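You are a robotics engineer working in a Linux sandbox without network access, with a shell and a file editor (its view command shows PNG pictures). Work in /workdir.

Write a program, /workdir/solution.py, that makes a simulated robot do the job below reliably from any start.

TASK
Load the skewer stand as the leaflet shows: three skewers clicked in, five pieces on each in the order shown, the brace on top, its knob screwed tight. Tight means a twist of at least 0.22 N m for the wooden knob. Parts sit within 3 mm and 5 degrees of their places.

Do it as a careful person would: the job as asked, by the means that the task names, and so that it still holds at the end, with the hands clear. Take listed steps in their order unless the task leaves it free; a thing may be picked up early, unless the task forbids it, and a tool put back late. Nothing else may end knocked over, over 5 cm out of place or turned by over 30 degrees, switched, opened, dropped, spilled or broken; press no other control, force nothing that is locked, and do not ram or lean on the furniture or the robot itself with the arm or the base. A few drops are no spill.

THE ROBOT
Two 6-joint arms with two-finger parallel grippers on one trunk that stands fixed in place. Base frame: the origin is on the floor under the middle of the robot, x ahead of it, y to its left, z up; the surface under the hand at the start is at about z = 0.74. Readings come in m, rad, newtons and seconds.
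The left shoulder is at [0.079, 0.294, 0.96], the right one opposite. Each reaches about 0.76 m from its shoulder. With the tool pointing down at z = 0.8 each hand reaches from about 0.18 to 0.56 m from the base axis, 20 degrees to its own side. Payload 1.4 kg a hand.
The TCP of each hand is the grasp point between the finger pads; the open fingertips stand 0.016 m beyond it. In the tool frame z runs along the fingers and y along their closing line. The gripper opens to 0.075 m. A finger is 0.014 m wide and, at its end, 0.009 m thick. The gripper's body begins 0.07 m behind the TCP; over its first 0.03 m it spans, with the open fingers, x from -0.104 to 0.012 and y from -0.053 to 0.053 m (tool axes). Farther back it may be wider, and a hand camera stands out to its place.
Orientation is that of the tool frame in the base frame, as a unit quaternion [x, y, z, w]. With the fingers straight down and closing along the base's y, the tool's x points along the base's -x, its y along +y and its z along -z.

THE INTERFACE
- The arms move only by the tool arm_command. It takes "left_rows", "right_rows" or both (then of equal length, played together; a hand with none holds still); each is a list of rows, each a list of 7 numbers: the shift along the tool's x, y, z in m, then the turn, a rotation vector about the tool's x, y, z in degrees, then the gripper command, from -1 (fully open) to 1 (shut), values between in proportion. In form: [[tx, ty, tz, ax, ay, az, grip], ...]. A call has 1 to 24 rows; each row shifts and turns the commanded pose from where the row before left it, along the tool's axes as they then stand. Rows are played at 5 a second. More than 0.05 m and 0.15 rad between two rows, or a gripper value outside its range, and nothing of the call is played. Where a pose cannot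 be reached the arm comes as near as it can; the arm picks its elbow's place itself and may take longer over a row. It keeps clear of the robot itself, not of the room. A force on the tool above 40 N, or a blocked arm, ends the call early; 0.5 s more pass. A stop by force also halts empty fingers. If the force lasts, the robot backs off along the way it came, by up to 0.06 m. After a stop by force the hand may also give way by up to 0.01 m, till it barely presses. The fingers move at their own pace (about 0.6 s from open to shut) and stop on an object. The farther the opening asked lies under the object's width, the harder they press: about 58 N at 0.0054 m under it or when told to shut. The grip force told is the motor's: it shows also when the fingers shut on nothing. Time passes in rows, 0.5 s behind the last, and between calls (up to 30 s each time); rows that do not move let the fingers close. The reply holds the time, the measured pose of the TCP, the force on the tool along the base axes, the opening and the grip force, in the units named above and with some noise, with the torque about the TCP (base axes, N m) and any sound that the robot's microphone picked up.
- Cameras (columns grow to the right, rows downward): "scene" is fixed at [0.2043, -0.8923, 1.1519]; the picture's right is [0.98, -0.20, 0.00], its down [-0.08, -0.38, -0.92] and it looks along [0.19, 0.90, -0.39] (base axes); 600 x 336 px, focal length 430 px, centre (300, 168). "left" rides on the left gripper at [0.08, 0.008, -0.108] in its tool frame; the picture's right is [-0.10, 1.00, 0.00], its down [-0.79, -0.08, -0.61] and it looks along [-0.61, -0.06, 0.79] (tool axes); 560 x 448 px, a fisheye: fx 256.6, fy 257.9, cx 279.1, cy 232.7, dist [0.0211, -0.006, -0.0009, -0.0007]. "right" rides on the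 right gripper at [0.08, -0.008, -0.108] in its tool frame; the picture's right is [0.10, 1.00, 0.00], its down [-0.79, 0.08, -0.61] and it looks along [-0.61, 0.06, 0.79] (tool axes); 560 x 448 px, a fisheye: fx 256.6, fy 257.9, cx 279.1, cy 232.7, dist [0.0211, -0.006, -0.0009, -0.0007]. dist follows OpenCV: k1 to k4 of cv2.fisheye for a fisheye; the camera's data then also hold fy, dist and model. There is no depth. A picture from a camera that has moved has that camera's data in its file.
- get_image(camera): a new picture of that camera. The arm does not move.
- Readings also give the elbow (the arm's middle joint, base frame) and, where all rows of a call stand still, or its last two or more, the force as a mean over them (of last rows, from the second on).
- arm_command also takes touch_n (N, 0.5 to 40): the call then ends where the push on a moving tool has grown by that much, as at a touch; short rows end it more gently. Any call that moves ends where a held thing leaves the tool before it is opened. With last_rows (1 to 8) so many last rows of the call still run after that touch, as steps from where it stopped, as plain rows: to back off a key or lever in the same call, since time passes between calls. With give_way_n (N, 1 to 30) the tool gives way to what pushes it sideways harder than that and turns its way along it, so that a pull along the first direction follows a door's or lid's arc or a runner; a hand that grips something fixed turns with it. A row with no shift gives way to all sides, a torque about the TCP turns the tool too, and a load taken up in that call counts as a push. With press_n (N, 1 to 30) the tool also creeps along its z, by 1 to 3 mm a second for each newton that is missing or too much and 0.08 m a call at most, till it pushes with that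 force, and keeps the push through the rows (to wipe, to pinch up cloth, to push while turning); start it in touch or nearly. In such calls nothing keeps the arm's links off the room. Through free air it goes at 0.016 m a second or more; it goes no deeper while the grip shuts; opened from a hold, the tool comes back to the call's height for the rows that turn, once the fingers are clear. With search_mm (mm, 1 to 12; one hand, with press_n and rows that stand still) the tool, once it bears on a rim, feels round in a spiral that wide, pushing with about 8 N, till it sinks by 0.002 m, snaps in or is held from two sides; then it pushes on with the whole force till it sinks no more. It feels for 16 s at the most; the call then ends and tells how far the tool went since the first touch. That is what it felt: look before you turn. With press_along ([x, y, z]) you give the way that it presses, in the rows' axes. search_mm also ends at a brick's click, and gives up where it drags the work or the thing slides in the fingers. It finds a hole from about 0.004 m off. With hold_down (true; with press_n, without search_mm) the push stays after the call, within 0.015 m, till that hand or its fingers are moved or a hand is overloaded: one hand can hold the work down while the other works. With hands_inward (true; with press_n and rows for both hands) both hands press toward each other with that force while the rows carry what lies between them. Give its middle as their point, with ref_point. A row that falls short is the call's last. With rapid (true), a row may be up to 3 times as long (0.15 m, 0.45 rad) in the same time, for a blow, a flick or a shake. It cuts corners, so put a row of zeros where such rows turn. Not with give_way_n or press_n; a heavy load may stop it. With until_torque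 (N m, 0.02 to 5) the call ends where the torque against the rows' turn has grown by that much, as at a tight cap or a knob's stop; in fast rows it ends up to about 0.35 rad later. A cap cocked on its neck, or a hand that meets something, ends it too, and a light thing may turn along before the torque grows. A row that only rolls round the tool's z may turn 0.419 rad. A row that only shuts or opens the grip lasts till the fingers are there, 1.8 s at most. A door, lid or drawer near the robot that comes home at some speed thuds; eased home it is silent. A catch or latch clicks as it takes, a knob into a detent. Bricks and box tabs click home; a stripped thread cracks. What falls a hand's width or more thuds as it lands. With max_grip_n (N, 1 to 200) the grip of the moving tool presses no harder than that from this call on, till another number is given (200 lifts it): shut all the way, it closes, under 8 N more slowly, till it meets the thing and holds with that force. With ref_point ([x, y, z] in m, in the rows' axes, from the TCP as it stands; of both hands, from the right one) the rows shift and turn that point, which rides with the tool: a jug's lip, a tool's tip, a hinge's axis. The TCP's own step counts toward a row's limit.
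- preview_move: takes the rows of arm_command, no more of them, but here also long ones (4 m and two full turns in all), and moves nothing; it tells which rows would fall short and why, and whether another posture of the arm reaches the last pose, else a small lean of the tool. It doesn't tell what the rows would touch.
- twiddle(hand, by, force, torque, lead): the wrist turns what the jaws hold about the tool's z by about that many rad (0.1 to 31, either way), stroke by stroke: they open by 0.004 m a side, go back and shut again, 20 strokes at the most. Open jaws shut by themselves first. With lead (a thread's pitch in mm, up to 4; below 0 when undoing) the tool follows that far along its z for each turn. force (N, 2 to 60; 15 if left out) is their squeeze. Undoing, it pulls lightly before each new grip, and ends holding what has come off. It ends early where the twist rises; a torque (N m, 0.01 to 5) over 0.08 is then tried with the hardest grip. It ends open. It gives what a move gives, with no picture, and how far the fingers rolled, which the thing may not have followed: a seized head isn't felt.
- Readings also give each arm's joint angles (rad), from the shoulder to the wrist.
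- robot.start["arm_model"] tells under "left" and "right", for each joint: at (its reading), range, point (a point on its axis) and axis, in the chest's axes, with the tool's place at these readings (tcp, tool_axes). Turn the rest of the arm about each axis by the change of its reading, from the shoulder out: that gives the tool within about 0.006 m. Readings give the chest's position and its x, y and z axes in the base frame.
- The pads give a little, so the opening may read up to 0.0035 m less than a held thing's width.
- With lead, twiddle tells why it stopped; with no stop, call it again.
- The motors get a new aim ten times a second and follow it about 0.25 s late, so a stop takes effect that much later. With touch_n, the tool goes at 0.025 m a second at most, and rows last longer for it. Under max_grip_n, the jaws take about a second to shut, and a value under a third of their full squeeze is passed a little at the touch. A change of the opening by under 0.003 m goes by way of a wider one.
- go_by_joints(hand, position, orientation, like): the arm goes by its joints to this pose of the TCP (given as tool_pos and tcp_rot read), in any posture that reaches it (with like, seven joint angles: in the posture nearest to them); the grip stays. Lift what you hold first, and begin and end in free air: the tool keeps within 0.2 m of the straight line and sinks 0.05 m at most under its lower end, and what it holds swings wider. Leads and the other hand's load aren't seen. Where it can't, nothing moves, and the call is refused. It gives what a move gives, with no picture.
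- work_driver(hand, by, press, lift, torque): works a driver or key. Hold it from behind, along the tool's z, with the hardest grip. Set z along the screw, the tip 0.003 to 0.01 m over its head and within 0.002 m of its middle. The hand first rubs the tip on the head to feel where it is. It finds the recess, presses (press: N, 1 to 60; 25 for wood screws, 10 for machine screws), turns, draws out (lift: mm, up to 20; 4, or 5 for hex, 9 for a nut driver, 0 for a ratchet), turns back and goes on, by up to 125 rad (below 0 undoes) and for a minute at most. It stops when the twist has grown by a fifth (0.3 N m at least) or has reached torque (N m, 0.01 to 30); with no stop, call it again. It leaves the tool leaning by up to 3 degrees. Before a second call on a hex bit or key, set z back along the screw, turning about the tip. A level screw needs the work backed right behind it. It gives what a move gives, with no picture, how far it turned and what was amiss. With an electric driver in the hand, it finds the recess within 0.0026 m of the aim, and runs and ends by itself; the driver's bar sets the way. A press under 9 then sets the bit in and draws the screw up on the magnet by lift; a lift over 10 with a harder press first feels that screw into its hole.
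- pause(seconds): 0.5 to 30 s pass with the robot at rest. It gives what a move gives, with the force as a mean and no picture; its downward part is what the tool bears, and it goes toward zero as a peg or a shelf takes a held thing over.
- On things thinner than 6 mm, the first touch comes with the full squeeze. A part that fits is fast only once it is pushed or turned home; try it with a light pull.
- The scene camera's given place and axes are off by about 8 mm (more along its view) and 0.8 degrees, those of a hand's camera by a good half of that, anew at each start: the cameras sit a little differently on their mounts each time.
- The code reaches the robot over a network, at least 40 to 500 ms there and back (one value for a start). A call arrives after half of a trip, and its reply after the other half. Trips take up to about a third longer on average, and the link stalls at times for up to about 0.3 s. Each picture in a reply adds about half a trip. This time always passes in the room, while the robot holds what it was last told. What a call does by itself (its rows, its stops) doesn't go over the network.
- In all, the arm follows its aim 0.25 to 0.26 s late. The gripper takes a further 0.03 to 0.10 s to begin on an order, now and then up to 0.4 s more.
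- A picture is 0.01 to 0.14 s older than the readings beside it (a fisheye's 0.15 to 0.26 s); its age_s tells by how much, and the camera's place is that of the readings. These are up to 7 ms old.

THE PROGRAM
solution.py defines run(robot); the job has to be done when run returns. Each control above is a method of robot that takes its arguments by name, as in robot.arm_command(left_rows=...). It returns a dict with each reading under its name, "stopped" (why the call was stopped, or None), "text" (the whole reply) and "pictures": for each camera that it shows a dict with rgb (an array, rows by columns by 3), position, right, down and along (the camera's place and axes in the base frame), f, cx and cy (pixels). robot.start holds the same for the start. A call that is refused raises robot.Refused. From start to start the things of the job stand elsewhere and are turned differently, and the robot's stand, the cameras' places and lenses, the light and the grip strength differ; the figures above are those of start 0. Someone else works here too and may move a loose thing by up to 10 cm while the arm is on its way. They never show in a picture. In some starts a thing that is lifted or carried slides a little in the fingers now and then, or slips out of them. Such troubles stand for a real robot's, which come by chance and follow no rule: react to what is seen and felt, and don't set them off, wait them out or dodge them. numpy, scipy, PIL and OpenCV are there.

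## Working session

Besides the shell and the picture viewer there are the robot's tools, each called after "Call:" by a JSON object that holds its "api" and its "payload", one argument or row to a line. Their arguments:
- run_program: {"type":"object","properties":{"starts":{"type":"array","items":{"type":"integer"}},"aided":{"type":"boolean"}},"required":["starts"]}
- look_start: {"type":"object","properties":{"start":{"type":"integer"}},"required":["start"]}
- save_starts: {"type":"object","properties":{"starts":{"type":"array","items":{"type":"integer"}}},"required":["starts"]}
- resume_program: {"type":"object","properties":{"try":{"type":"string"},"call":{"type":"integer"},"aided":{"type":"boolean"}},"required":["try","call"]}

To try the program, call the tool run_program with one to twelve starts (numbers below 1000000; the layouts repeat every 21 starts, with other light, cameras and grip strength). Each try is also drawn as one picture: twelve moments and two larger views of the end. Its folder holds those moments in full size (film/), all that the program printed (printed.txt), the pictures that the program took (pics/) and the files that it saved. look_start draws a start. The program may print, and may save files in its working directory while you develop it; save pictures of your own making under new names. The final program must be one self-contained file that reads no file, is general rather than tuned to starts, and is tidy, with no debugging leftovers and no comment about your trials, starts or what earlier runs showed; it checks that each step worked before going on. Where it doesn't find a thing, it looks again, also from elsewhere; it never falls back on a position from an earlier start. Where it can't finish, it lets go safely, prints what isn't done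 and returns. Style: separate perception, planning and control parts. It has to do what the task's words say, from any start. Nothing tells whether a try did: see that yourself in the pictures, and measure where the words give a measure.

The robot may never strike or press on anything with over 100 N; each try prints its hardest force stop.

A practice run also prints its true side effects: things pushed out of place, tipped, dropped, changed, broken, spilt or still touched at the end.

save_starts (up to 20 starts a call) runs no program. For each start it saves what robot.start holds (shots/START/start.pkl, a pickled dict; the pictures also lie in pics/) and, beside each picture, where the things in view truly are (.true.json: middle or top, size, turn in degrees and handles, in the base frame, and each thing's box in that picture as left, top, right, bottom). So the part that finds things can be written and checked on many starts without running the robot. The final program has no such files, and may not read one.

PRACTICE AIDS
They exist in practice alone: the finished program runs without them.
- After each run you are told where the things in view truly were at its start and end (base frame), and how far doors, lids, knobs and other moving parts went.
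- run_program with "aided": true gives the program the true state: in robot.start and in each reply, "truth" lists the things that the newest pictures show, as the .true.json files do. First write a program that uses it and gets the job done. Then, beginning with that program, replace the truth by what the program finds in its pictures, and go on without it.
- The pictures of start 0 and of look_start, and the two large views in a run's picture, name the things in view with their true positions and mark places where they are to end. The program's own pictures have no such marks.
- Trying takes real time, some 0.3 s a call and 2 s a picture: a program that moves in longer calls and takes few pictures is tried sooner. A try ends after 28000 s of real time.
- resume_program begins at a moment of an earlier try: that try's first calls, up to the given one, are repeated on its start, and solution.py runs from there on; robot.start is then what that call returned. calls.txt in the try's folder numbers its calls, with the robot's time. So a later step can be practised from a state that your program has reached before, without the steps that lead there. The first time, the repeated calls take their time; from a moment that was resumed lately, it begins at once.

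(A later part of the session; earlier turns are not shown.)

```bash
cd /workdir/dev; cat m3_view.py; cat m1_geom.py
```

```text
# ======================================================================================
# Perception: pictures, outlines and model fitting
# ======================================================================================

IMAGE_RADIUS = 270
ANCHOR = np.array([0, 0, 10 * MM])
FINGER_OUTLINE = np.array([[-31.1, 0.7, -13.4], [-17.9, -0.3, 1.0], [-5.7, -0.7, 12.3], [-4.1, -0.7, 14.0],
                           [4.8, -0.5, 14.0], [6.3, 1.5, 15.6], [5.3, 5.4, -1.3], [5.7, 7.0, -11.6],
                           [5.2, 16.6, -33.7]]) * MM
FINGER_ROOT = np.array([[-75, 0, -52], [5, 0, -45], [5, 28, -55]]) * MM


def sample(image, uv):
    flat = np.asarray(uv, np.float32).reshape(-1, 2)
    pad = -len(flat) % 256
    grid = np.pad(flat, ((0, pad), (0, 0))).reshape(-1, 256, 2)
    values = cv2.remap(image, grid, None, cv2.INTER_LINEAR).reshape((-1,) + image.shape[2:])
    return values[:len(flat)].reshape(np.shape(uv)[:-1] + image.shape[2:])


def blank(mask, rim):
    rim = rim.round().astype(np.int32)
    cv2.fillPoly(mask, [rim], 0)
    cv2.polylines(mask, [rim], True, 0, 3)


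def camera_pose(picture):
    axes = np.transpose([picture["right"], picture["down"], picture["along"]])
    return Pose(picture["position"], nearest_rotation(axes))


class View:
    """One fisheye picture of a hand camera: its optics, its pose and its colour classes."""

    def __init__(self, picture, kin, q, mount, gap):
        self.image = np.asarray(picture["rgb"], np.float32)
        self.focal = np.array([picture["f"], picture["fy"]])
        self.centre = np.array([picture["cx"], picture["cy"]])
        self.bend = np.r_[picture["dist"][::-1], 1.0]
        self.kin, self.q, self.gap = kin, q, gap
        grey = self.image[385:445, 230:330].mean((0, 1))
        level = np.log(cv2.GaussianBlur(self.image, (0, 0), 0.7) + 3) - np.log(grey + 3)
        red, yellow = level[..., 0] - level[..., 1], level[..., 1] - level[..., 2] - 0.02
        self.hue, self.chroma, self.light = np.arctan2(yellow, red) / DEG, np.hypot(red, yellow), level.mean(2)
        self.classes = {}
        self.remount(mount)

    def remount(self, mount):
        self.mount, self.pose = mount, self.kin.true_pose(self.q) @ mount
        self.free = self._past_the_gripper()

    def _past_the_gripper(self):
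        free = np.zeros(self.light.shape, np.uint8)
        cv2.circle(free, tuple(int(c) for c in self.centre), IMAGE_RADIUS, 1, -1)
        free[:3], free[338:] = 0, 0
        for side in (-1, 1):
            finger = (np.vstack([FINGER_OUTLINE, FINGER_ROOT]) + [0, self.gap / 2, 0]) * [1, side, 1]
            blank(free, cv2.convexHull(self.pixels(self.mount.inverse().points(finger)).astype(np.float32)))
        return free.astype(np.float32)

    def without(self, bodies):
        """This view, with whatever the convex bodies cover left out."""
        view = copy.copy(self)
        view.free = self.free.copy()
        for body in bodies:
            rim = silhouette(self, Pose(np.zeros(3)), body)[1]
            if norm(rim - self.centre).min() < IMAGE_RADIUS:
                blank(view.free, rim)
        return view

    @property
    def tool(self):
        return self.pose @ self.mount.inverse()

    def pixels(self, local):
        off_axis = norm(local[..., :2]) + 1e-12
        angle = np.arctan2(off_axis, local[..., 2])
        radius = angle * np.polyval(self.bend, np.minimum(angle, 1.3) ** 2)
        return local[..., :2] * (radius / off_axis)[..., None] * self.focal + self.centre

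    def project(self, points):
        return self.pixels((np.asarray(points) - self.pose.p) @ self.pose.R)

    def rays(self, uv):
        flat = (np.asarray(uv, float) - self.centre) / self.focal
        angle = radius = norm(flat) + 1e-12
        for _ in range(5):
            angle = radius / np.polyval(self.bend, angle ** 2)
        local = np.concatenate([flat * (np.sin(angle) / radius)[..., None], np.cos(angle)[..., None]], -1)
        return local @ self.pose.R.T

    def on_level(self, uv, height):
        """Where the rays through uv meet the level plane at height."""
        rays, eye = self.rays(uv), self.pose.p
        return eye + rays * ((height - eye[2]) / np.minimum(rays[..., 2], -0.02))[..., None]

    def sees(self, points):
        return sample(self.free, self.project(points)) > 0.99

    def at(self, name, points):
        return sample(self.colour(name), self.project(points))

    def colour(self, name):
        """How much each pixel looks like the named material, from 0 to 1."""
        if name not in self.classes:
            self.classes[name] = MATERIALS[name](self).astype(np.float32)
        return self.classes[name]

    def tinted(self, hues, chromas):
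        return ramp(self.hue, *hues[:2]) * ramp(self.hue, *hues[:1:-1]) * ramp(self.chroma, *chromas)

    def blobs(self, name, least=12):
        """The pixels of each patch of a material."""
        mask = (self.colour(name) * self.free > 0.5).astype(np.uint8)
        count, labels, stats, _ = cv2.connectedComponentsWithStats(mask, connectivity=4)
        return [np.argwhere(labels[y:y + h, x:x + w] == i)[:, ::-1] + [x, y]
                for i, (x, y, w, h, area) in enumerate(stats) if i and area >= least]


MATERIALS = {
    "onion": lambda v: v.tinted((-80, -60, -8, 4), (0.10, 0.2)),
    "pork": lambda v: v.tinted((-5, 5, 28, 38), (0.12, 0.22)) * ramp(v.chroma, 0.56, 0.44),
    "sausage": lambda v: v.tinted((-5, 5, 30, 40), (0.28, 0.42)),
    "pickle": lambda v: v.tinted((78, 86, 115, 130), (0.22, 0.42)),
    "pineapple": lambda v: v.tinted((60, 68, 84, 90), (0.3, 0.55)),
    "brass": lambda v: v.tinted((50, 62, 86, 95), (0.3, 0.7)),
    "dark": lambda v: ramp(v.chroma, 0.24, 0.12) * ramp(v.light, 0.55, 0.3),
    "steel": lambda v: ramp(v.chroma, 0.25, 0.13) * ramp(v.light, -0.1, 0.2),
    "white": lambda v: ramp(v.chroma, 0.24, 0.16) * ramp(v.light, 0.6, 0.9),
    "wood": lambda v: v.tinted((40, 47, 62, 70), (0.1, 0.2)) * ramp(v.chroma * np.sin(v.hue * DEG), 0.22, 0.3),
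    "knob": lambda v: v.tinted((22, 28, 42, 47), (0.3, 0.4)),
    "shade": lambda v: -v.light,
}


def lathe(*profile, corners=36):
    """Points on a body of revolution given as (radius, height) pairs in mm."""
    circle = heading(np.arange(corners) * 2 * np.pi / corners)
    return np.vstack([radius * circle + height * UP for radius, height in profile]) * MM


def slab(length, width, corner, *profile):
    """Points on a box with rounded corners; profile gives (inset, height) pairs, all in mm."""
    angles = (np.arange(4)[:, None] + np.linspace(0, 1, 7)).ravel() * np.pi / 2
    centres = np.repeat([[1, 1, 0], [-1, 1, 0], [-1, -1, 0], [1, -1, 0]], 7, 0) * [length / 2 - corner,
                                                                                width / 2 - corner, 0]
    return np.vstack([centres + (corner - inset) * heading(angles) + height * UP for inset, height in profile]) * MM


# A convex part of a thing. Only its outline above floor counts; with no material, any edge will do.
Part = collections.namedtuple("Part", "material body floor", defaults=[-1.0])


def silhouette(view, pose, body, spacing=3.0):
    """Evenly spaced points of a convex body on its outline, their pixels and outward normals."""
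    eye = pose.inverse() @ view.pose
    sight = body - eye.p
    along = unit(sight.mean(0))
    across = unit(np.cross(along, eye.R[:, 1]))
    flat = sight @ np.stack([across, np.cross(along, across)], 1) / np.maximum(sight @ along, 1e-3)[:, None]
    first = body[cv2.convexHull((flat * 1000).astype(np.float32), returnPoints=False)[:, 0]]
    loop = np.vstack([first, first[:1]])
    into_camera = eye.inverse()
    run = np.r_[0, np.cumsum(norm(np.diff(view.pixels(into_camera.points(loop)), axis=0)) + 1e-9)]
    at = np.linspace(0, run[-1], int(np.clip(run[-1] / spacing, 16, 140)), endpoint=False) + 1e-3
    points, ahead = (np.stack([np.interp(s, run, c) for c in loop.T], 1) for s in (at, at + 0.01))
    uv = view.pixels(into_camera.points(points))
    normal = unit((view.pixels(into_camera.points(ahead)) - uv)[:, ::-1] * [1, -1])
    return points, uv, normal * np.sign(np.sum(normal * (uv - uv.mean(0))))


def find_edges(view, material, uv, normal, reach):
    """Where the material ends along each normal, to a fraction of a pixel, and whether it does."""
    steps = np.arange(-reach - 3, reach + 3.01, 0.5)
    line = uv[:, None] + normal[:, None] * steps[:, None]
    k = np.arange(6, len(steps) - 6)
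    if material:
        total = np.cumsum(np.pad(sample(view.colour(material), line), ((0, 0), (1, 0))), 1)
        drop = (total[:, k] - total[:, k - 6] - total[:, k + 7] + total[:, k + 1]) / 6
    else:
        level = np.log(sample(view.image, line) + 20)
        drop = np.tanh(2.5 * norm(level[:, k - 2] - level[:, k + 2]))
    best = np.argmax(drop - 0.25 * (steps[k] / reach) ** 2, 1)
    found, offset = drop[np.arange(len(uv)), best] > 0.3, steps[k][best]
    for _ in range(2):
        across = offset[:, None] + np.arange(-3, 3.01, 0.5)
        rgb = sample(view.image, uv[:, None] + normal[:, None] * across[..., None])
        inner, outer = rgb[:, :3].mean(1), rgb[:, -3:].mean(1)
        contrast = np.sum((inner - outer) ** 2, 1) + 1e-6
        share = np.einsum("nsc,nc->ns", rgb[:, 2:-2] - outer[:, None], inner - outer) / contrast[:, None]
        offset = offset + np.clip(np.clip(share, 0, 1).sum(1) * 0.5 - 2.25, -1, 1) * (contrast > 100)
    return uv + normal * offset[:, None], found


def trace(view, pose, parts, reach):
    """Matches a thing's outline to the picture: its points, their edges, normals and which were found."""
    outlines = [silhouette(view, pose, part.body) for part in parts]
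    heights = [part.body.mean(0) @ pose.R[2] for part in parts]
    matches = []
    for part, height, (points, uv, normal) in zip(parts, heights, outlines):
        shown = (sample(view.free, uv + 1.5 * normal) > 0.99) & (points[:, 2] > part.floor)
        for other, above, (_, rim, _) in zip(parts, heights, outlines):
            if other is not part and (above > height or other.material and other.material == part.material):
                rim = rim.astype(np.float32)
                shown &= [cv2.pointPolygonTest(rim, tuple(map(float, p)), False) < 0 for p in uv + 2 * normal]
        edge, found = find_edges(view, part.material, uv, normal, reach)
        matches.append((points[shown], edge[shown], normal[shown], found[shown]))
    return [np.concatenate(column) for column in zip(*matches)]


def descend(misses, x, reach, edges):
    """Robust Gauss-Newton steps on x, whose prior is the unit normal; the first misses are in pixels."""
    for softness in (reach, reach / 2, reach / 4):
        miss = misses(x)
        slope = np.stack([misses(x + step) - miss for step in np.eye(len(x)) * 1e-4], 1) * 1e4
        weight = np.ones(len(miss))
        weight[:edges] = 1 / (1 + (miss[:edges] / softness) ** 2) / max(0.6, reach / 3) ** 2
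        information = slope.T @ (slope * weight[:, None]) + np.eye(len(x))
        x = x - np.linalg.solve(information, slope.T @ (weight * miss) + x)
    return x, information


class Fit:
    """The parameters x of place(x) that lay a thing's outline on its edges in the views.

    spread is how far x is expected to lie from zero. support counts the outline points that lie on
    edges, agreement is their share of those in sight, and doubt the standard deviation of x.
    """

    def __init__(self, views, parts, place, spread, reaches=(5, 3, 2), start=0.0):
        spread = np.asarray(spread, float)
        scaled = start / spread
        for reach in reaches:
            matches = [trace(view, place(scaled * spread), parts, reach) for view in views]
            found = np.concatenate([match[3] for match in matches])

            def misses(y):
                pose = place(y * spread)
                return np.concatenate([np.sum((view.project(pose.points(points)) - edge) * normal, 1)
                                       for view, (points, edge, normal, _) in zip(views, matches)])[found]

            scaled, information = descend(misses, scaled, reach, found.sum())
        self.x, self.pose = scaled * spread, place(scaled * spread)
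        self.support = float(np.sum(np.exp(-(misses(scaled) / 1.2) ** 2)))
        self.agreement = self.support / max(len(found), 12)
        self.doubt = np.sqrt(np.diag(np.linalg.inv(information))) * spread


def fit_pose(views, parts, pose, spread, reaches=(5, 3, 2)):
    """Fits a thing near pose; spread is (level shift, height, tilt, turn about the vertical)."""
    return Fit(views, parts, pose.nudged, np.array(spread)[[0, 0, 1, 2, 2, 3]], reaches)


def track(view, parts, pose, frame, spread, glossy):
    """Refits a thing close to the camera; spread is how far it may have shifted and turned in frame.

    Its colour tells where it is across the line of sight. Gloss breaks up colours, so its size, which
    tells the distance, is taken from plain edges, and so is the tilt of a glossy thing.
    """
    def place(x):
        return frame @ Pose(x[:3], turn(x[3:])) @ frame.inverse() @ pose

    sight = np.r_[unit(pose.p - view.pose.p) @ frame.R, 0, 0, 0]
    across = np.eye(6) - np.outer(sight, sight)
    rough = Fit([view], parts[:1] + [part for part in parts[1:] if part.material], lambda x: place(across @ x),
                np.r_[[5 * MM] * 3, [0.1 * DEG] * 2 if glossy else spread[3:5], spread[5]], (10, 4))
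    fit = Fit([view], [part._replace(material=None) for part in parts], place, spread, (3, 2, 2), across @ rough.x)
    fit.agreement = min(fit.agreement, 2 * rough.agreement)
    return fit


def fit_mount(views):
    """Where the camera truly sits on the hand, from the outline of the open fingers."""
    counts = [5, 6, 4, 1, 1, 5, 4, 7]
    rim = np.array([(a + (b - a) * (i + 0.5) / n, b - a)
                    for a, b, n in zip(FINGER_OUTLINE, FINGER_OUTLINE[1:], counts) for i in range(n)])
    view, mirror = views[0], np.array([1, -1, 1])
    points = rim[:, 0] + [0, view.gap / 2, 0]
    points = view.mount.inverse().points(np.vstack([points, points * mirror]))
    ahead = points + 0.01 * np.vstack([rim[:, 1], -rim[:, 1] * mirror]) @ view.mount.R
    normal = unit((view.pixels(ahead) - view.pixels(points))[:, ::-1] * [1, -1])
    shifts = np.mgrid[-12:13, -12:13, -21:22:3].reshape(3, -1).T * MM
    uv = view.pixels(points - shifts[:, None])
    score = sum(np.clip(sample(v.light, uv + 1.5 * normal) - sample(v.light, uv - 1.5 * normal), -0.1, 0.3).mean(1)
                for v in views)
    shift = shifts[score.argmax()]
    for reach in (3, 2):
        edges = [find_edges(v, "shade", view.pixels(points - shift), normal, reach) for v in views]
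        shift = least_squares(lambda s: np.concatenate([np.sum((view.pixels(points - s) - edge) * normal, 1)[found]
                                                        for edge, found in edges]),
                              shift, loss="cauchy", f_scale=0.5, x_scale=MM).x
    return Pose(view.mount.point(shift), view.mount.R)

"""Loads the skewer stand: three skewers, five pieces on each, the brace and its knob.

Parts of this file: geometry, arm kinematics, perception, planning, control, and the job itself.
Lengths are in metres, angles in radians unless a name says otherwise.
"""
import collections
import contextlib
import copy
import itertools

import cv2
import numpy as np
from scipy.optimize import least_squares
from scipy.sparse.csgraph import dijkstra
from scipy.spatial.transform import Rotation

# ======================================================================================
# Geometry
# ======================================================================================

MM = 0.001
DEG = np.pi / 180
UP = np.array([0.0, 0.0, 1.0])


def norm(v):
    return np.linalg.norm(v, axis=-1)


def unit(v):
    return v / (norm(v)[..., None] + 1e-12)


def ramp(x, lo, hi):
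    """0 at lo, 1 at hi, flat beyond."""
    return np.clip((x - lo) / (hi - lo), 0, 1)


def wrap(angle, period=2 * np.pi):
    return (angle + period / 2) % period - period / 2


def heading(angle):
    return np.stack([np.cos(angle), np.sin(angle), np.zeros_like(angle, float)], -1)


def bearing(v):
    return np.arctan2(v[..., 1], v[..., 0])


def angle_between(a, b):
    return np.arccos(np.clip(np.sum(unit(a) * unit(b), -1), -1, 1))


def turn(vector):
    """Rotation matrices of rotation vectors."""
    vector = np.array(vector, float)
    return cv2.Rodrigues(vector)[0] if vector.ndim == 1 else Rotation.from_rotvec(vector).as_matrix()


def turn_vector(R):
    return Rotation.from_matrix(R).as_rotvec()


def turn_onto(a, b):
    """The smallest rotation that takes direction a to direction b."""
    return turn(unit(np.cross(a, b)) * angle_between(a, b))


def about(axis, angle):
    """Rotation matrices about the x, y or z axis (0, 1, 2) for an array of angles."""
    i, j = (axis + 1) % 3, (axis + 2) % 3
    R = np.zeros(np.shape(angle) + (3, 3))
    R[..., axis, axis] = 1
    R[..., i, i] = R[..., j, j] = np.cos(angle)
    R[..., j, i] = np.sin(angle)
    R[..., i, j] = -R[..., j, i]
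    return R


def apply(R, v):
    return (R @ np.asarray(v, float)[..., None])[..., 0]


def nearest_rotation(M):
    U, _, V = np.linalg.svd(np.asarray(M, float))
    return U @ V


def leaning(azimuth, tilt):
    """Tool axes with a level closing line, the fingers pointing down and by tilt toward azimuth."""
    return about(2, azimuth) @ about(1, -np.asarray(tilt)) @ np.diag([-1.0, 1.0, -1.0])


class Pose:
    """A place p and axes R; both may carry leading array dimensions."""

    def __init__(self, p, R=None):
        self.p = np.array(p, float)
        self.R = np.eye(3) if R is None else np.array(R, float)
        if self.p.shape[:-1] != self.R.shape[:-2]:
            self.p, self.R = self.p + 0 * self.R[..., 0], self.R + 0 * self.p[..., None]

    def __matmul__(self, other):
        return Pose(self.p + apply(self.R, other.p), self.R @ other.R)

    def __getitem__(self, index):
        index = np.index_exp[index]
        return Pose(self.p[index + np.index_exp[:]], self.R[index + np.index_exp[:, :]])

    def inverse(self):
        Rt = np.swapaxes(self.R, -1, -2)
        return Pose(-apply(Rt, self.p), Rt)

    def points(self, local):
        return np.asarray(local) @ np.swapaxes(self.R, -1, -2) + self.p[..., None, :]

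    def point(self, local):
        return self.p + apply(self.R, local)

    def shifted(self, shift):
        return Pose(self.p + shift, self.R)

    def nudged(self, x):
        """Shifted by x[:3] and turned in place by the rotation vector x[3:6]."""
        return Pose(self.p + x[..., :3], turn(x[..., 3:6]) @ self.R)

    def toward(self, other, fractions):
        """Poses on the straight way to other."""
        f = np.asarray(fractions)[:, None]
        return self.nudged(f * np.r_[other.p - self.p, turn_vector(other.R @ self.R.T)])

    @property
    def axis(self):
        return self.R[..., 2]


def stack(poses):
    return Pose([pose.p for pose in poses], [pose.R for pose in poses])
```

```bash
cd /workdir/dev; cat m6_arm.py m2_kin.py rec.py off.py build.sh
```

```text
# ======================================================================================
# Control
# ======================================================================================

class Arm:
    """Drives one arm along joint paths, making up for the friction in its joints.

    The joints' commanded angles can't be read: aim is an estimate of them, and doubt its variance.
    """

    DEAD_BAND = np.array([5, 11, 11, 7, 7, 6]) * 1e-3
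    WIDEST = 0.075

    def __init__(self, robot, side, readings):
        self.robot, self.side, self.readings = robot, side, readings
        self.kin = Kinematics(readings["arm_model"][side], np.array(readings["chest position"], float))
        self.aim, self.doubt = self.q, np.full(6, 0.005 ** 2)
        self.opening = self.WIDEST
        self.heard = ""

    def read(self, name):
        return np.array(self.readings[f"{self.side}_{name}"], float)

    @property
    def q(self):
        return self.read("joint angles")[self.kin.joints]

    @property
    def gap(self):
        return float(self.read("finger_gap"))

    def send(self, steps, **options):
        """Plays steps (shift and turn in the tool's axes) with the present opening; returns why it was stopped, or None."""
        grip, rows = float(np.clip(1 - 2 * self.opening / self.WIDEST, -1, 1)), []
        for shift, spin in np.reshape(steps, (-1, 2, 3)):
            count = 1 + int(max(norm(shift) / 0.049, norm(spin) / 0.148))
            rows += [[*map(float, np.r_[turn(-spin * i / count) @ shift, spin / DEG] / count), grip] for i in range(count)]
        for first in range(0, len(rows), 24):
            reply = self.robot.arm_command(**{self.side + "_rows": rows[first:first + 24]}, **options)
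            self.readings.update(reply)
            self.heard += " ".join(line for line in reply["text"].splitlines() if line.startswith("heard"))
            for line in reply["text"].splitlines():  #DEV
                if not line.startswith(('left_', 'right_', 'chest', 'left j', 'right j', 'clock', 'stops so far', 'taken')): print('    >', self.robot.n, line[:110])  #DEV
            if reply["stopped"]:
                return reply["stopped"]
        return None

    def jaws(self, opening, **options):
        self.opening = opening
        self.send(np.zeros(6), **options)

    def paced(self, path, stride):
        """The path cut into rows of at most stride, with a gentle start and end."""
        dense = np.vstack([np.linspace(a, b, 20, endpoint=False) for a, b in zip(path, path[1:])] + [path[-1]])
        tool = self.kin.forward(dense)
        swing = norm(turn_vector(np.swapaxes(tool.R[:-1], 1, 2) @ tool.R[1:]))
        bend = abs(np.diff(dense[:, 2])) / np.interp(self.kin.stretch(dense[1:]), [0, 0.25, 1], [0.16, 0.07, 0.025])
        cost = np.r_[0, np.cumsum(np.max([norm(np.diff(tool.p, axis=0)) / stride, swing / 0.12, bend], 0) + 1e-9)]
        count = int(np.ceil(cost[-1] + 1.2)) if cost[-1] > 0.3 else 1
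        pace = np.ones(count)
        pace[0], pace[-1] = 0.5, 0.3
        at = np.cumsum(pace) / pace.sum() * cost[-1]
        return np.stack([np.interp(at, cost, joint) for joint in dense.T], 1)

    def follow(self, goals, touching=False, **options):
        """Takes the joint readings through goals, one a row; returns why it was stopped, or None.

        A joint moves only once its aim leads it by the dead band, so the aims run ahead of the goals.
        A stretched arm strays, so it is checked after fewer rows.
        """
        rows = 6 if self.kin.stretch(goals).max() > 0.25 else 22
        for part in np.array_split(goals, -(-len(goals) // rows)):
            at, aims, run = self.q, [self.aim], np.zeros(6)
            lead, short = self.aim - at, abs(part[-1] - at) < 0.02
            for goal in part:
                step = (goal - at) * (abs(goal - at) > 1e-3)
                at, run = at + step, step + run * (np.sign(step) * run >= 0)
                lead = np.sign(run) * np.maximum(0.9 * self.DEAD_BAND, np.sign(run) * lead * short)
                aims.append(at + lead)
            aimed = self.kin.forward(np.array(aims + aims[-1:]))
            steps = aimed[:-1].inverse() @ aimed[1:]
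            stopped = self.send(np.hstack([steps.p, turn_vector(steps.R)]), **options)
            if stopped:
                self.lose_aim(aimed.p, "on the row's line" in stopped)
                return stopped
            self.aim = aims[-1]
            if not touching:
                self.correct_aim(lead, abs(run) > 0.03)
        return None

    def lose_aim(self, path, touched):
        """A touch leaves the aim on its path, next to the tool and turned as it is; other stops leave it at the tool."""
        line, here = np.vstack([np.linspace(a, b, 20) for a, b in zip(path, path[1:])]), self.kin.forward(self.q)
        self.aim = self.kin.inverse(Pose(line[norm(line - here.p).argmin()], here.R))[0] if touched else self.q
        self.doubt = np.full(6, 0.01 ** 2)

    def correct_aim(self, lead, moved):
        """In free air, a joint that has moved trails its aim by the dead band, and none by much more."""
        surprise = (self.q + lead - self.aim) * moved
        self.doubt = np.maximum(self.doubt + 0.001 ** 2, surprise ** 2 - 0.007 ** 2)
        gain = self.doubt / (self.doubt + 0.004 ** 2) * moved
        limit = 1.3 * self.DEAD_BAND + 0.006
        self.aim, self.doubt = np.clip(self.aim + gain * surprise, self.q - limit, self.q + limit), self.doubt * (1 - gain)


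class Hand(Arm):
    """An arm with its camera and its load (a thing with its pose in the tool frame), moved in terms of true poses."""

    def __init__(self, robot, side, readings):
        super().__init__(robot, side, readings)
        tool = Pose(self.read("tool_pos"), Rotation.from_quat(self.read("tcp_rot")).as_matrix())
        self.mount = tool.inverse() @ camera_pose(readings["pictures"][side])
        self.load = None

    @property
    def tool(self):
        return self.kin.true_pose(self.q)

    @property
    def foot(self):
        """Where the lowest point on the load's axis is."""
        return self.foot_at(self.q)

    def foot_at(self, q):
        return (self.kin.true_pose(q) @ self.load.pose).point(self.load.kind.foot)

    def grips(self, kind):
        return max(kind.width - 5 * MM, 0.4 * kind.width) < self.gap < kind.opening - 8 * MM

    def look(self):
        picture = self.robot.get_image(camera=self.side)["pictures"][self.side]
        return View(picture, self.kin, self.q, self.mount, self.gap)

    def past_the_load(self, view):
        """The view without what the jaws hold."""
        parts = self.load.kind.parts if self.load else []
        return view.without([(view.tool @ self.load.pose).points(1.05 * part.body) for part in parts])

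    def spheres(self):
        if self.load is None:
            return hand_spheres(max(self.gap, self.opening))
        return np.vstack([hand_spheres(self.gap), carried_spheres(self.load.kind, self.load.pose)])

    def through(self, postures, stride=0.04):
        legs = zip([self.q, *postures], postures)
        return self.follow(np.vstack([self.paced(np.array(leg), stride) for leg in legs]))

    def line(self, goal, stride=0.015, **options):
        """Moves the tool straight toward goal, as far as it reaches; returns why it was stopped, or None."""
        fractions = np.linspace(0, 1, 2 + int(norm(goal.p - self.tool.p) / 0.01))[1:]
        path, room = self.kin.readings_for(self.tool.toward(goal, fractions))
        path = path[np.minimum.accumulate(room) > 0.01]
        return self.follow(self.paced(np.vstack([self.q, path]), stride), **options) if len(path) else "out of reach"

    def spin(self, tool, centre, angle, sink=0.0, stride=0.02, **options):
        """Takes the tool from the pose tool round the vertical through centre, sinking by sink on the way."""
        share = np.linspace(0, 1, 3 + int(abs(angle) / 0.15))
        poses = Pose(centre - np.outer(share * sink, UP), about(2, share * angle)) @ tool.shifted(-centre)
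        path, room = self.kin.readings_for(poses)
        path = path[np.minimum.accumulate(room) > 0.01]
        return self.follow(self.paced(path, stride), **options) if len(path) > 1 else "out of reach"

    def nudge(self, shift, twist):
        """Moves the load's foot sideways by a little and twists it, with the wrist alone, which is the most exact."""
        probes = self.q + np.vstack([np.zeros(6), np.eye(6)[3:] * 1e-4])
        turned = self.kin.true_pose(probes).R
        moved = np.c_[self.foot_at(probes)[:, :2], turn_vector(turned @ turned[0].T)[:, 2]]
        weights = np.array([1, 1, 0.064 if twist else 0.002])
        step = np.linalg.lstsq((moved[1:] - moved[0]).T * 1e4 * weights[:, None], np.r_[shift[:2], twist] * weights, rcond=None)[0]
        self.follow(np.array([self.q + np.r_[0, 0, 0, step / max(1, abs(step).max() / 0.1)]]))

    def dipped(self, height):
        """The posture with the load's foot at height. Where the shoulder alone takes it nearly straight there,
        the other joints are left as they are, since every joint that moves adds to the error."""
        drop, way = self.foot[2] - height, self.foot_at(self.q + np.eye(6)[1] * 0.02) - self.foot
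        if norm(way[:2]) < 0.35 * abs(way[2]):
            return self.q - np.eye(6)[1] * 0.02 * drop / way[2]
        return self.kin.readings_for(self.tool.shifted(-drop * UP))[0]

    def dip(self, height, **options):
        return self.follow(np.linspace(self.q, self.dipped(height), 4)[1:], **options)

    def aim_at(self, mouth, tolerance, yaw=None):
        """Sets the load, a little above mouth, so that a dip takes its foot there, turned to yaw if that matters."""
        for _ in range(6):
            if not 2.5 * MM < self.foot[2] - mouth[2] < 16 * MM:
                self.dip(mouth[2] + 7 * MM)
            miss = (mouth - self.foot_at(self.dipped(mouth[2])))[:2]
            twist = 0.0 if yaw is None else wrap(yaw - bearing((self.tool @ self.load.pose).R[:, 0]), self.load.kind.symmetry)
            print('      aim', miss / MM, 'twist %.1f height %.1f' % (twist / DEG, (self.foot[2] - mouth[2]) / MM))  #DEV
            if norm(miss) < tolerance and abs(twist) < 0.7 * DEG:
                break
            self.nudge(miss, twist)

    def lower(self, mouth, depth, force):
        """Lowers the load's foot to depth below mouth, or till it meets the force; returns how deep it got."""
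        self.line(self.tool.shifted(mouth - depth * UP - self.foot), touching=True, touch_n=force)
        print('    lowered %.1f of %.1f' % ((mouth[2] - self.foot[2]) / MM, depth / MM), 'off', (self.foot - mouth)[:2] / MM, 'F', self.read('contact_force'), 'gap %.1f' % (self.gap / MM))  #DEV
        return mouth[2] - self.foot[2]

    def wind_up(self, centre, torque):
        """Twists what the jaws hold clockwise by small steps; returns the torque that it bears, up to about torque."""
        resting = self.read("moment")[2]
        for _ in range(12):
            self.spin(self.tool, centre, -0.017, touching=True)
            print('      twist %.2f' % (self.read("moment")[2] - resting), self.read("moment"), 'az %.1f' % (bearing(self.tool.R[:, 1]) / DEG))  #DEV
            if min(self.read("moment")[2], self.read("moment")[2] - resting) > torque:
                break
        return min(self.read("moment")[2], self.read("moment")[2] - resting)
# ======================================================================================
# Arm kinematics
# ======================================================================================

class Kinematics:
    """Closed-form kinematics of one arm, with a model of how its true pose differs from its readings."""

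    JOINT_AXES = (2, 1, 1, 1, 0, 2)
    SQUARE = np.array([0, 0, np.pi / 2, np.pi / 2, np.pi / 2, 0])
    ERROR_SPREAD = np.r_[np.array([1.5, 1.5, 1.5, 2.5, 2.5, 4.0, 0.3, 0.3, 0.8]) * DEG, [10 * MM] * 3]

    def __init__(self, model, chest):
        self.joints = [i for i, axis in enumerate(model["axis"]) if any(axis)]
        at, limits, points, axes = (np.array(model[k], float)[self.joints]
                                    for k in ("at", "range", "point", "axis"))
        self.low, self.high = limits.T
        self.start = Pose(model["tcp"] + chest, nearest_rotation(np.transpose(model["tool_axes"])))
        carried, hinge, self.sign = Pose(np.zeros(3)), [], np.ones(6)
        for i in range(6):
            hinge.append(carried.point(points[i] + chest))
            self.sign[i] = np.sign(apply(carried.R, axes[i])[self.JOINT_AXES[i]])
            R = turn(unit(axes[i]) * (self.SQUARE[i] - at[i]))
            carried = carried @ Pose((np.eye(3) - R) @ (points[i] + chest), R)
        tool = carried @ self.start
        wrist = np.array([hinge[5][0], hinge[5][1], hinge[4][2]])
        self.base = hinge[0]
        self.links = np.diff([*hinge[:4], wrist], axis=0) * [1, 0, 1]
        self.flange = Pose(tool.p - wrist, tool.R)
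        self.error = np.zeros(len(self.ERROR_SPREAD))

    def _plane(self, q):
        """Joint turns, and shoulder, elbow, forearm's end and wrist in the arm's upright plane."""
        t = (q - self.SQUARE) * self.sign
        pitch = np.concatenate([0 * t[..., :1], np.cumsum(t[..., 1:4], -1)], -1)
        return t, pitch[..., 3], np.cumsum(apply(about(1, pitch), self.links), -2)

    @staticmethod
    def stretch(q):
        """From 0 for a well bent elbow to 1 for one so straight that the arm no longer follows its commands closely."""
        return ramp(q[..., 2], 0.95, 0.55)

    def forward(self, q):
        t, pitch, corners = self._plane(q)
        swing = about(2, t[..., 0])
        R = swing @ about(1, pitch) @ about(0, t[..., 4]) @ about(2, t[..., 5])
        return Pose(self.base + apply(swing, corners[..., 3, :]), R) @ self.flange

    def forearm(self, q):
        """Points along the forearm and the wrist."""
        t, _, corners = self._plane(q)
        blend = np.array([[0, 0.5, 0.5, 0], [0, 0.25, 0.75, 0], [0, 0, 1, 0], [0, 0, 0, 1]])
        return Pose(self.base + self.error[9:], about(2, t[..., 0])).points(blend @ corners)

    def inverse(self, tool):
        """Joint angles for tool poses, and how far inside its limits each posture is (below 0: out of reach)."""
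        wrist = tool @ self.flange.inverse()
        swing = bearing(wrist.p - self.base)
        M = about(2, -swing) @ wrist.R
        pitch = np.arctan2(M[..., 0, 2], M[..., 2, 2])
        side = -np.arcsin(np.clip(M[..., 1, 2], -1, 1))
        roll = np.arctan2(M[..., 1, 0], M[..., 1, 1])
        d = apply(about(2, -swing), wrist.p - self.base) - self.links[0] - apply(about(1, pitch), self.links[3])
        upper, fore, span = norm(self.links[1]), norm(self.links[2]), norm(d)
        bend = np.arccos(np.clip((span ** 2 - upper ** 2 - fore ** 2) / (2 * upper * fore), -1, 1))
        rest = np.arctan2(self.links[1:3, 0], self.links[1:3, 2])
        shoulder = (np.arctan2(d[..., 0], d[..., 2]) - rest[0]
                    - np.arctan2(fore * np.sin(bend), upper + fore * np.cos(bend)))
        elbow = bend - rest[1] + rest[0]
        t = np.stack([swing, shoulder, elbow, pitch - shoulder - elbow, side, roll], -1)
        q = self.SQUARE + wrap(t) * self.sign
        room = np.minimum(q - self.low, self.high - q).min(-1)
        return q, np.minimum(room, 8 * (upper + fore - span))

    def play(self, q, error=None):
        """True joint angles minus readings: fixed offsets, and sag under the arm's own weight."""
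        error = self.error if error is None else error
        _, pitch, corners = self._plane(q)
        out = corners[..., 0]
        hand = out[..., 3] - 0.08 * np.sin(pitch)
        centres = np.stack([(out[..., 0] + out[..., 1]) / 2, (out[..., 1] + out[..., 2]) / 2, hand], -1)
        weights = np.triu([[14.0, 10.0, 15.0]] * 3)
        torque = ((centres[..., None, :] - out[..., :3, None]) * weights).sum(-1) - [7.0, 5.5, 0.8]
        sag = np.zeros(np.shape(q))
        sag[..., 1:4] = torque * error[6:9] * self.sign[1:4]
        return error[:6] + sag

    def true_pose(self, q, error=None):
        error = self.error if error is None else error
        return self.forward(q + self.play(q, error)).shifted(error[9:])

    def readings_for(self, tool):
        """The readings at which the tool truly has the given poses, and the room left to the limits."""
        q, room = self.inverse(tool.shifted(-self.error[9:]))
        q = q - self.play(q - self.play(q))
        return q, np.minimum(np.minimum(room + 0.05, self.inverse(self.forward(q))[1]),
                             np.where(room < 0, room, np.inf))



# ---- development only ----
import pickle, time, glob as _glob, os as _os
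KINDS_ = {k.name: k for k in PIECES + [SKEWER, BRACE, KNOB]}
def _enc(o):
    if isinstance(o, Pose): return ('@pose', o.p.copy(), o.R.copy())
    if isinstance(o, Kind): return ('@kind', o.name)
    if isinstance(o, Thing): return ('@thing', {k: _enc(v) for k, v in o.__dict__.items()})
    if isinstance(o, list): return [_enc(v) for v in o]
    if isinstance(o, dict): return {k: _enc(v) for k, v in o.items()}
    if isinstance(o, np.ndarray): return o.copy()
    return o
def _dec(o):
    if isinstance(o, tuple) and o and isinstance(o[0], str):
        if o[0] == '@pose': return Pose(o[1], o[2])
        if o[0] == '@kind': return KINDS_[o[1]]
        if o[0] == '@thing':
            t = Thing.__new__(Load if 'taken' in o[1] else Thing); t.__dict__ = _dec(o[1]); return t
    if isinstance(o, list): return [_dec(v) for v in o]
    if isinstance(o, dict): return {k: _dec(v) for k, v in o.items()}
    return o
def snapshot(job):
    return dict(scene=job.scene and _enc(job.scene.__dict__),
                hands={s: _enc({**{k: v for k, v in h.__dict__.items() if k not in ('robot', 'readings', 'kin')}, 'error': h.kin.error, 'q': h.q, 'gap': h.gap}) for s, h in job.hands.items()})
def restore(job, snap):
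    job.scene = Scene.__new__(Scene); job.scene.__dict__ = _dec(snap['scene'])
    for s, h in job.hands.items():
        d = _dec(snap['hands'][s]); h.kin.error = d.pop('error'); d.pop('q'); d.pop('gap'); h.__dict__.update(d)
class Rec:
    def __init__(s, robot):
        s._r=robot; s.start=robot.start; s.Refused=robot.Refused; s.log=[('start',{},robot.start)]; s.tag=''; s.n=0; s.job=None
    def __getattr__(s,n):
        f=getattr(s._r,n)
        def g(**k):
            s.n+=1
            snap=s.job and snapshot(s.job)
            r=f(**k); s.log.append((n,dict(k,tag=s.tag,snap=snap),r)); return r
        return g
    def save(s):
        s.log.append(('end',dict(snap=s.job and snapshot(s.job)),{}))
        pickle.dump(s.log,open('log.pkl','wb'))
def resumed(robot, folder, call):
    """A job in the state it had after the given call of an earlier try."""
    log=pickle.load(open('/workdir/runs/%s/log.pkl'%folder,'rb'))
    now=robot.start; robot.start=log[0][2]; job=Job(robot); readings=job.hands['left'].readings
    for n,k,r in log[1:call+1]:
        if 'clock' in r: readings.update(r)
    restore(job,log[call+1][1]['snap']); robot.log=log[:call+1]; robot.n=call; robot.job=job
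    return job
_follow=Arm.follow
def _logged(self,goals,*p,**o):
    a=(self.q,self.aim-self.q,self.doubt.copy());r=_follow(self,goals,*p,**o)
    self.robot.log[-1][1]['follow']=(self.side,*a,goals,self.q,self.aim-self.q);return r
Arm.follow=_logged
np.set_printoptions(suppress=True,precision=2,linewidth=200)
_run=run
_init=Job.__init__
def _job_init(self,robot):
    _init(self,robot); robot.job=self
Job.__init__=_job_init
def main(robot): _run(robot)
def run(robot):
    robot=Rec(robot)
    try: main(robot)
    finally: robot.save()
# offline job from a log: job=offline(log, call)
from lib import *
exec(compile(open('/workdir/dev/rec.py').read(),'rec.py','exec'))
class Fake:
    def __init__(s,log): s.start=log[0][2]; s.tag=''
def offline(log,call):
    job=Job(Fake(log));readings=job.hands['left'].readings
    for n,k,r in log[1:call+1]:
        if 'clock' in r: readings.update(r)
    restore(job,log[call+1][1]['snap']);return job
def viewat(log,call):
    """job state just before picture call `call`, and its view"""
    job=offline(log,call-1);n,k,r=log[call];h=job.hands[k['camera']]
    return job,h,View(r['pictures'][k['camera']],h.kin,h.q,h.mount,h.gap)
def tagged(log,word): return [i for i,(n,k,r) in enumerate(log) if n=='get_image' and k.get('tag','').startswith(word)]
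np.set_printoptions(suppress=True,precision=3,linewidth=200)
enc,dec=_enc,_dec
def cached(s):
    import pickle
    d,e=pickle.load(open('/workdir/dev/cache/scene_%d.pkl'%s,'rb'));S=Scene.__new__(Scene);S.__dict__=_dec(d)
    K,M=setup(load(7,0))
    for k in K: K[k].error=e[k]
    return K,S
#!/bin/bash
# build.sh dev [extra dev files...]: modules + recorder + extras -> solution.py;  build.sh: the final program
cd /workdir/dev
if [ $# -gt 0 ]; then shift; cat m[0-9]*.py rec.py "$@" > ../solution.py; else cat m[0-9]*.py | grep -v '#DEV$' > ../solution.py; fi
python -m py_compile ../solution.py && wc -l ../solution.py
```

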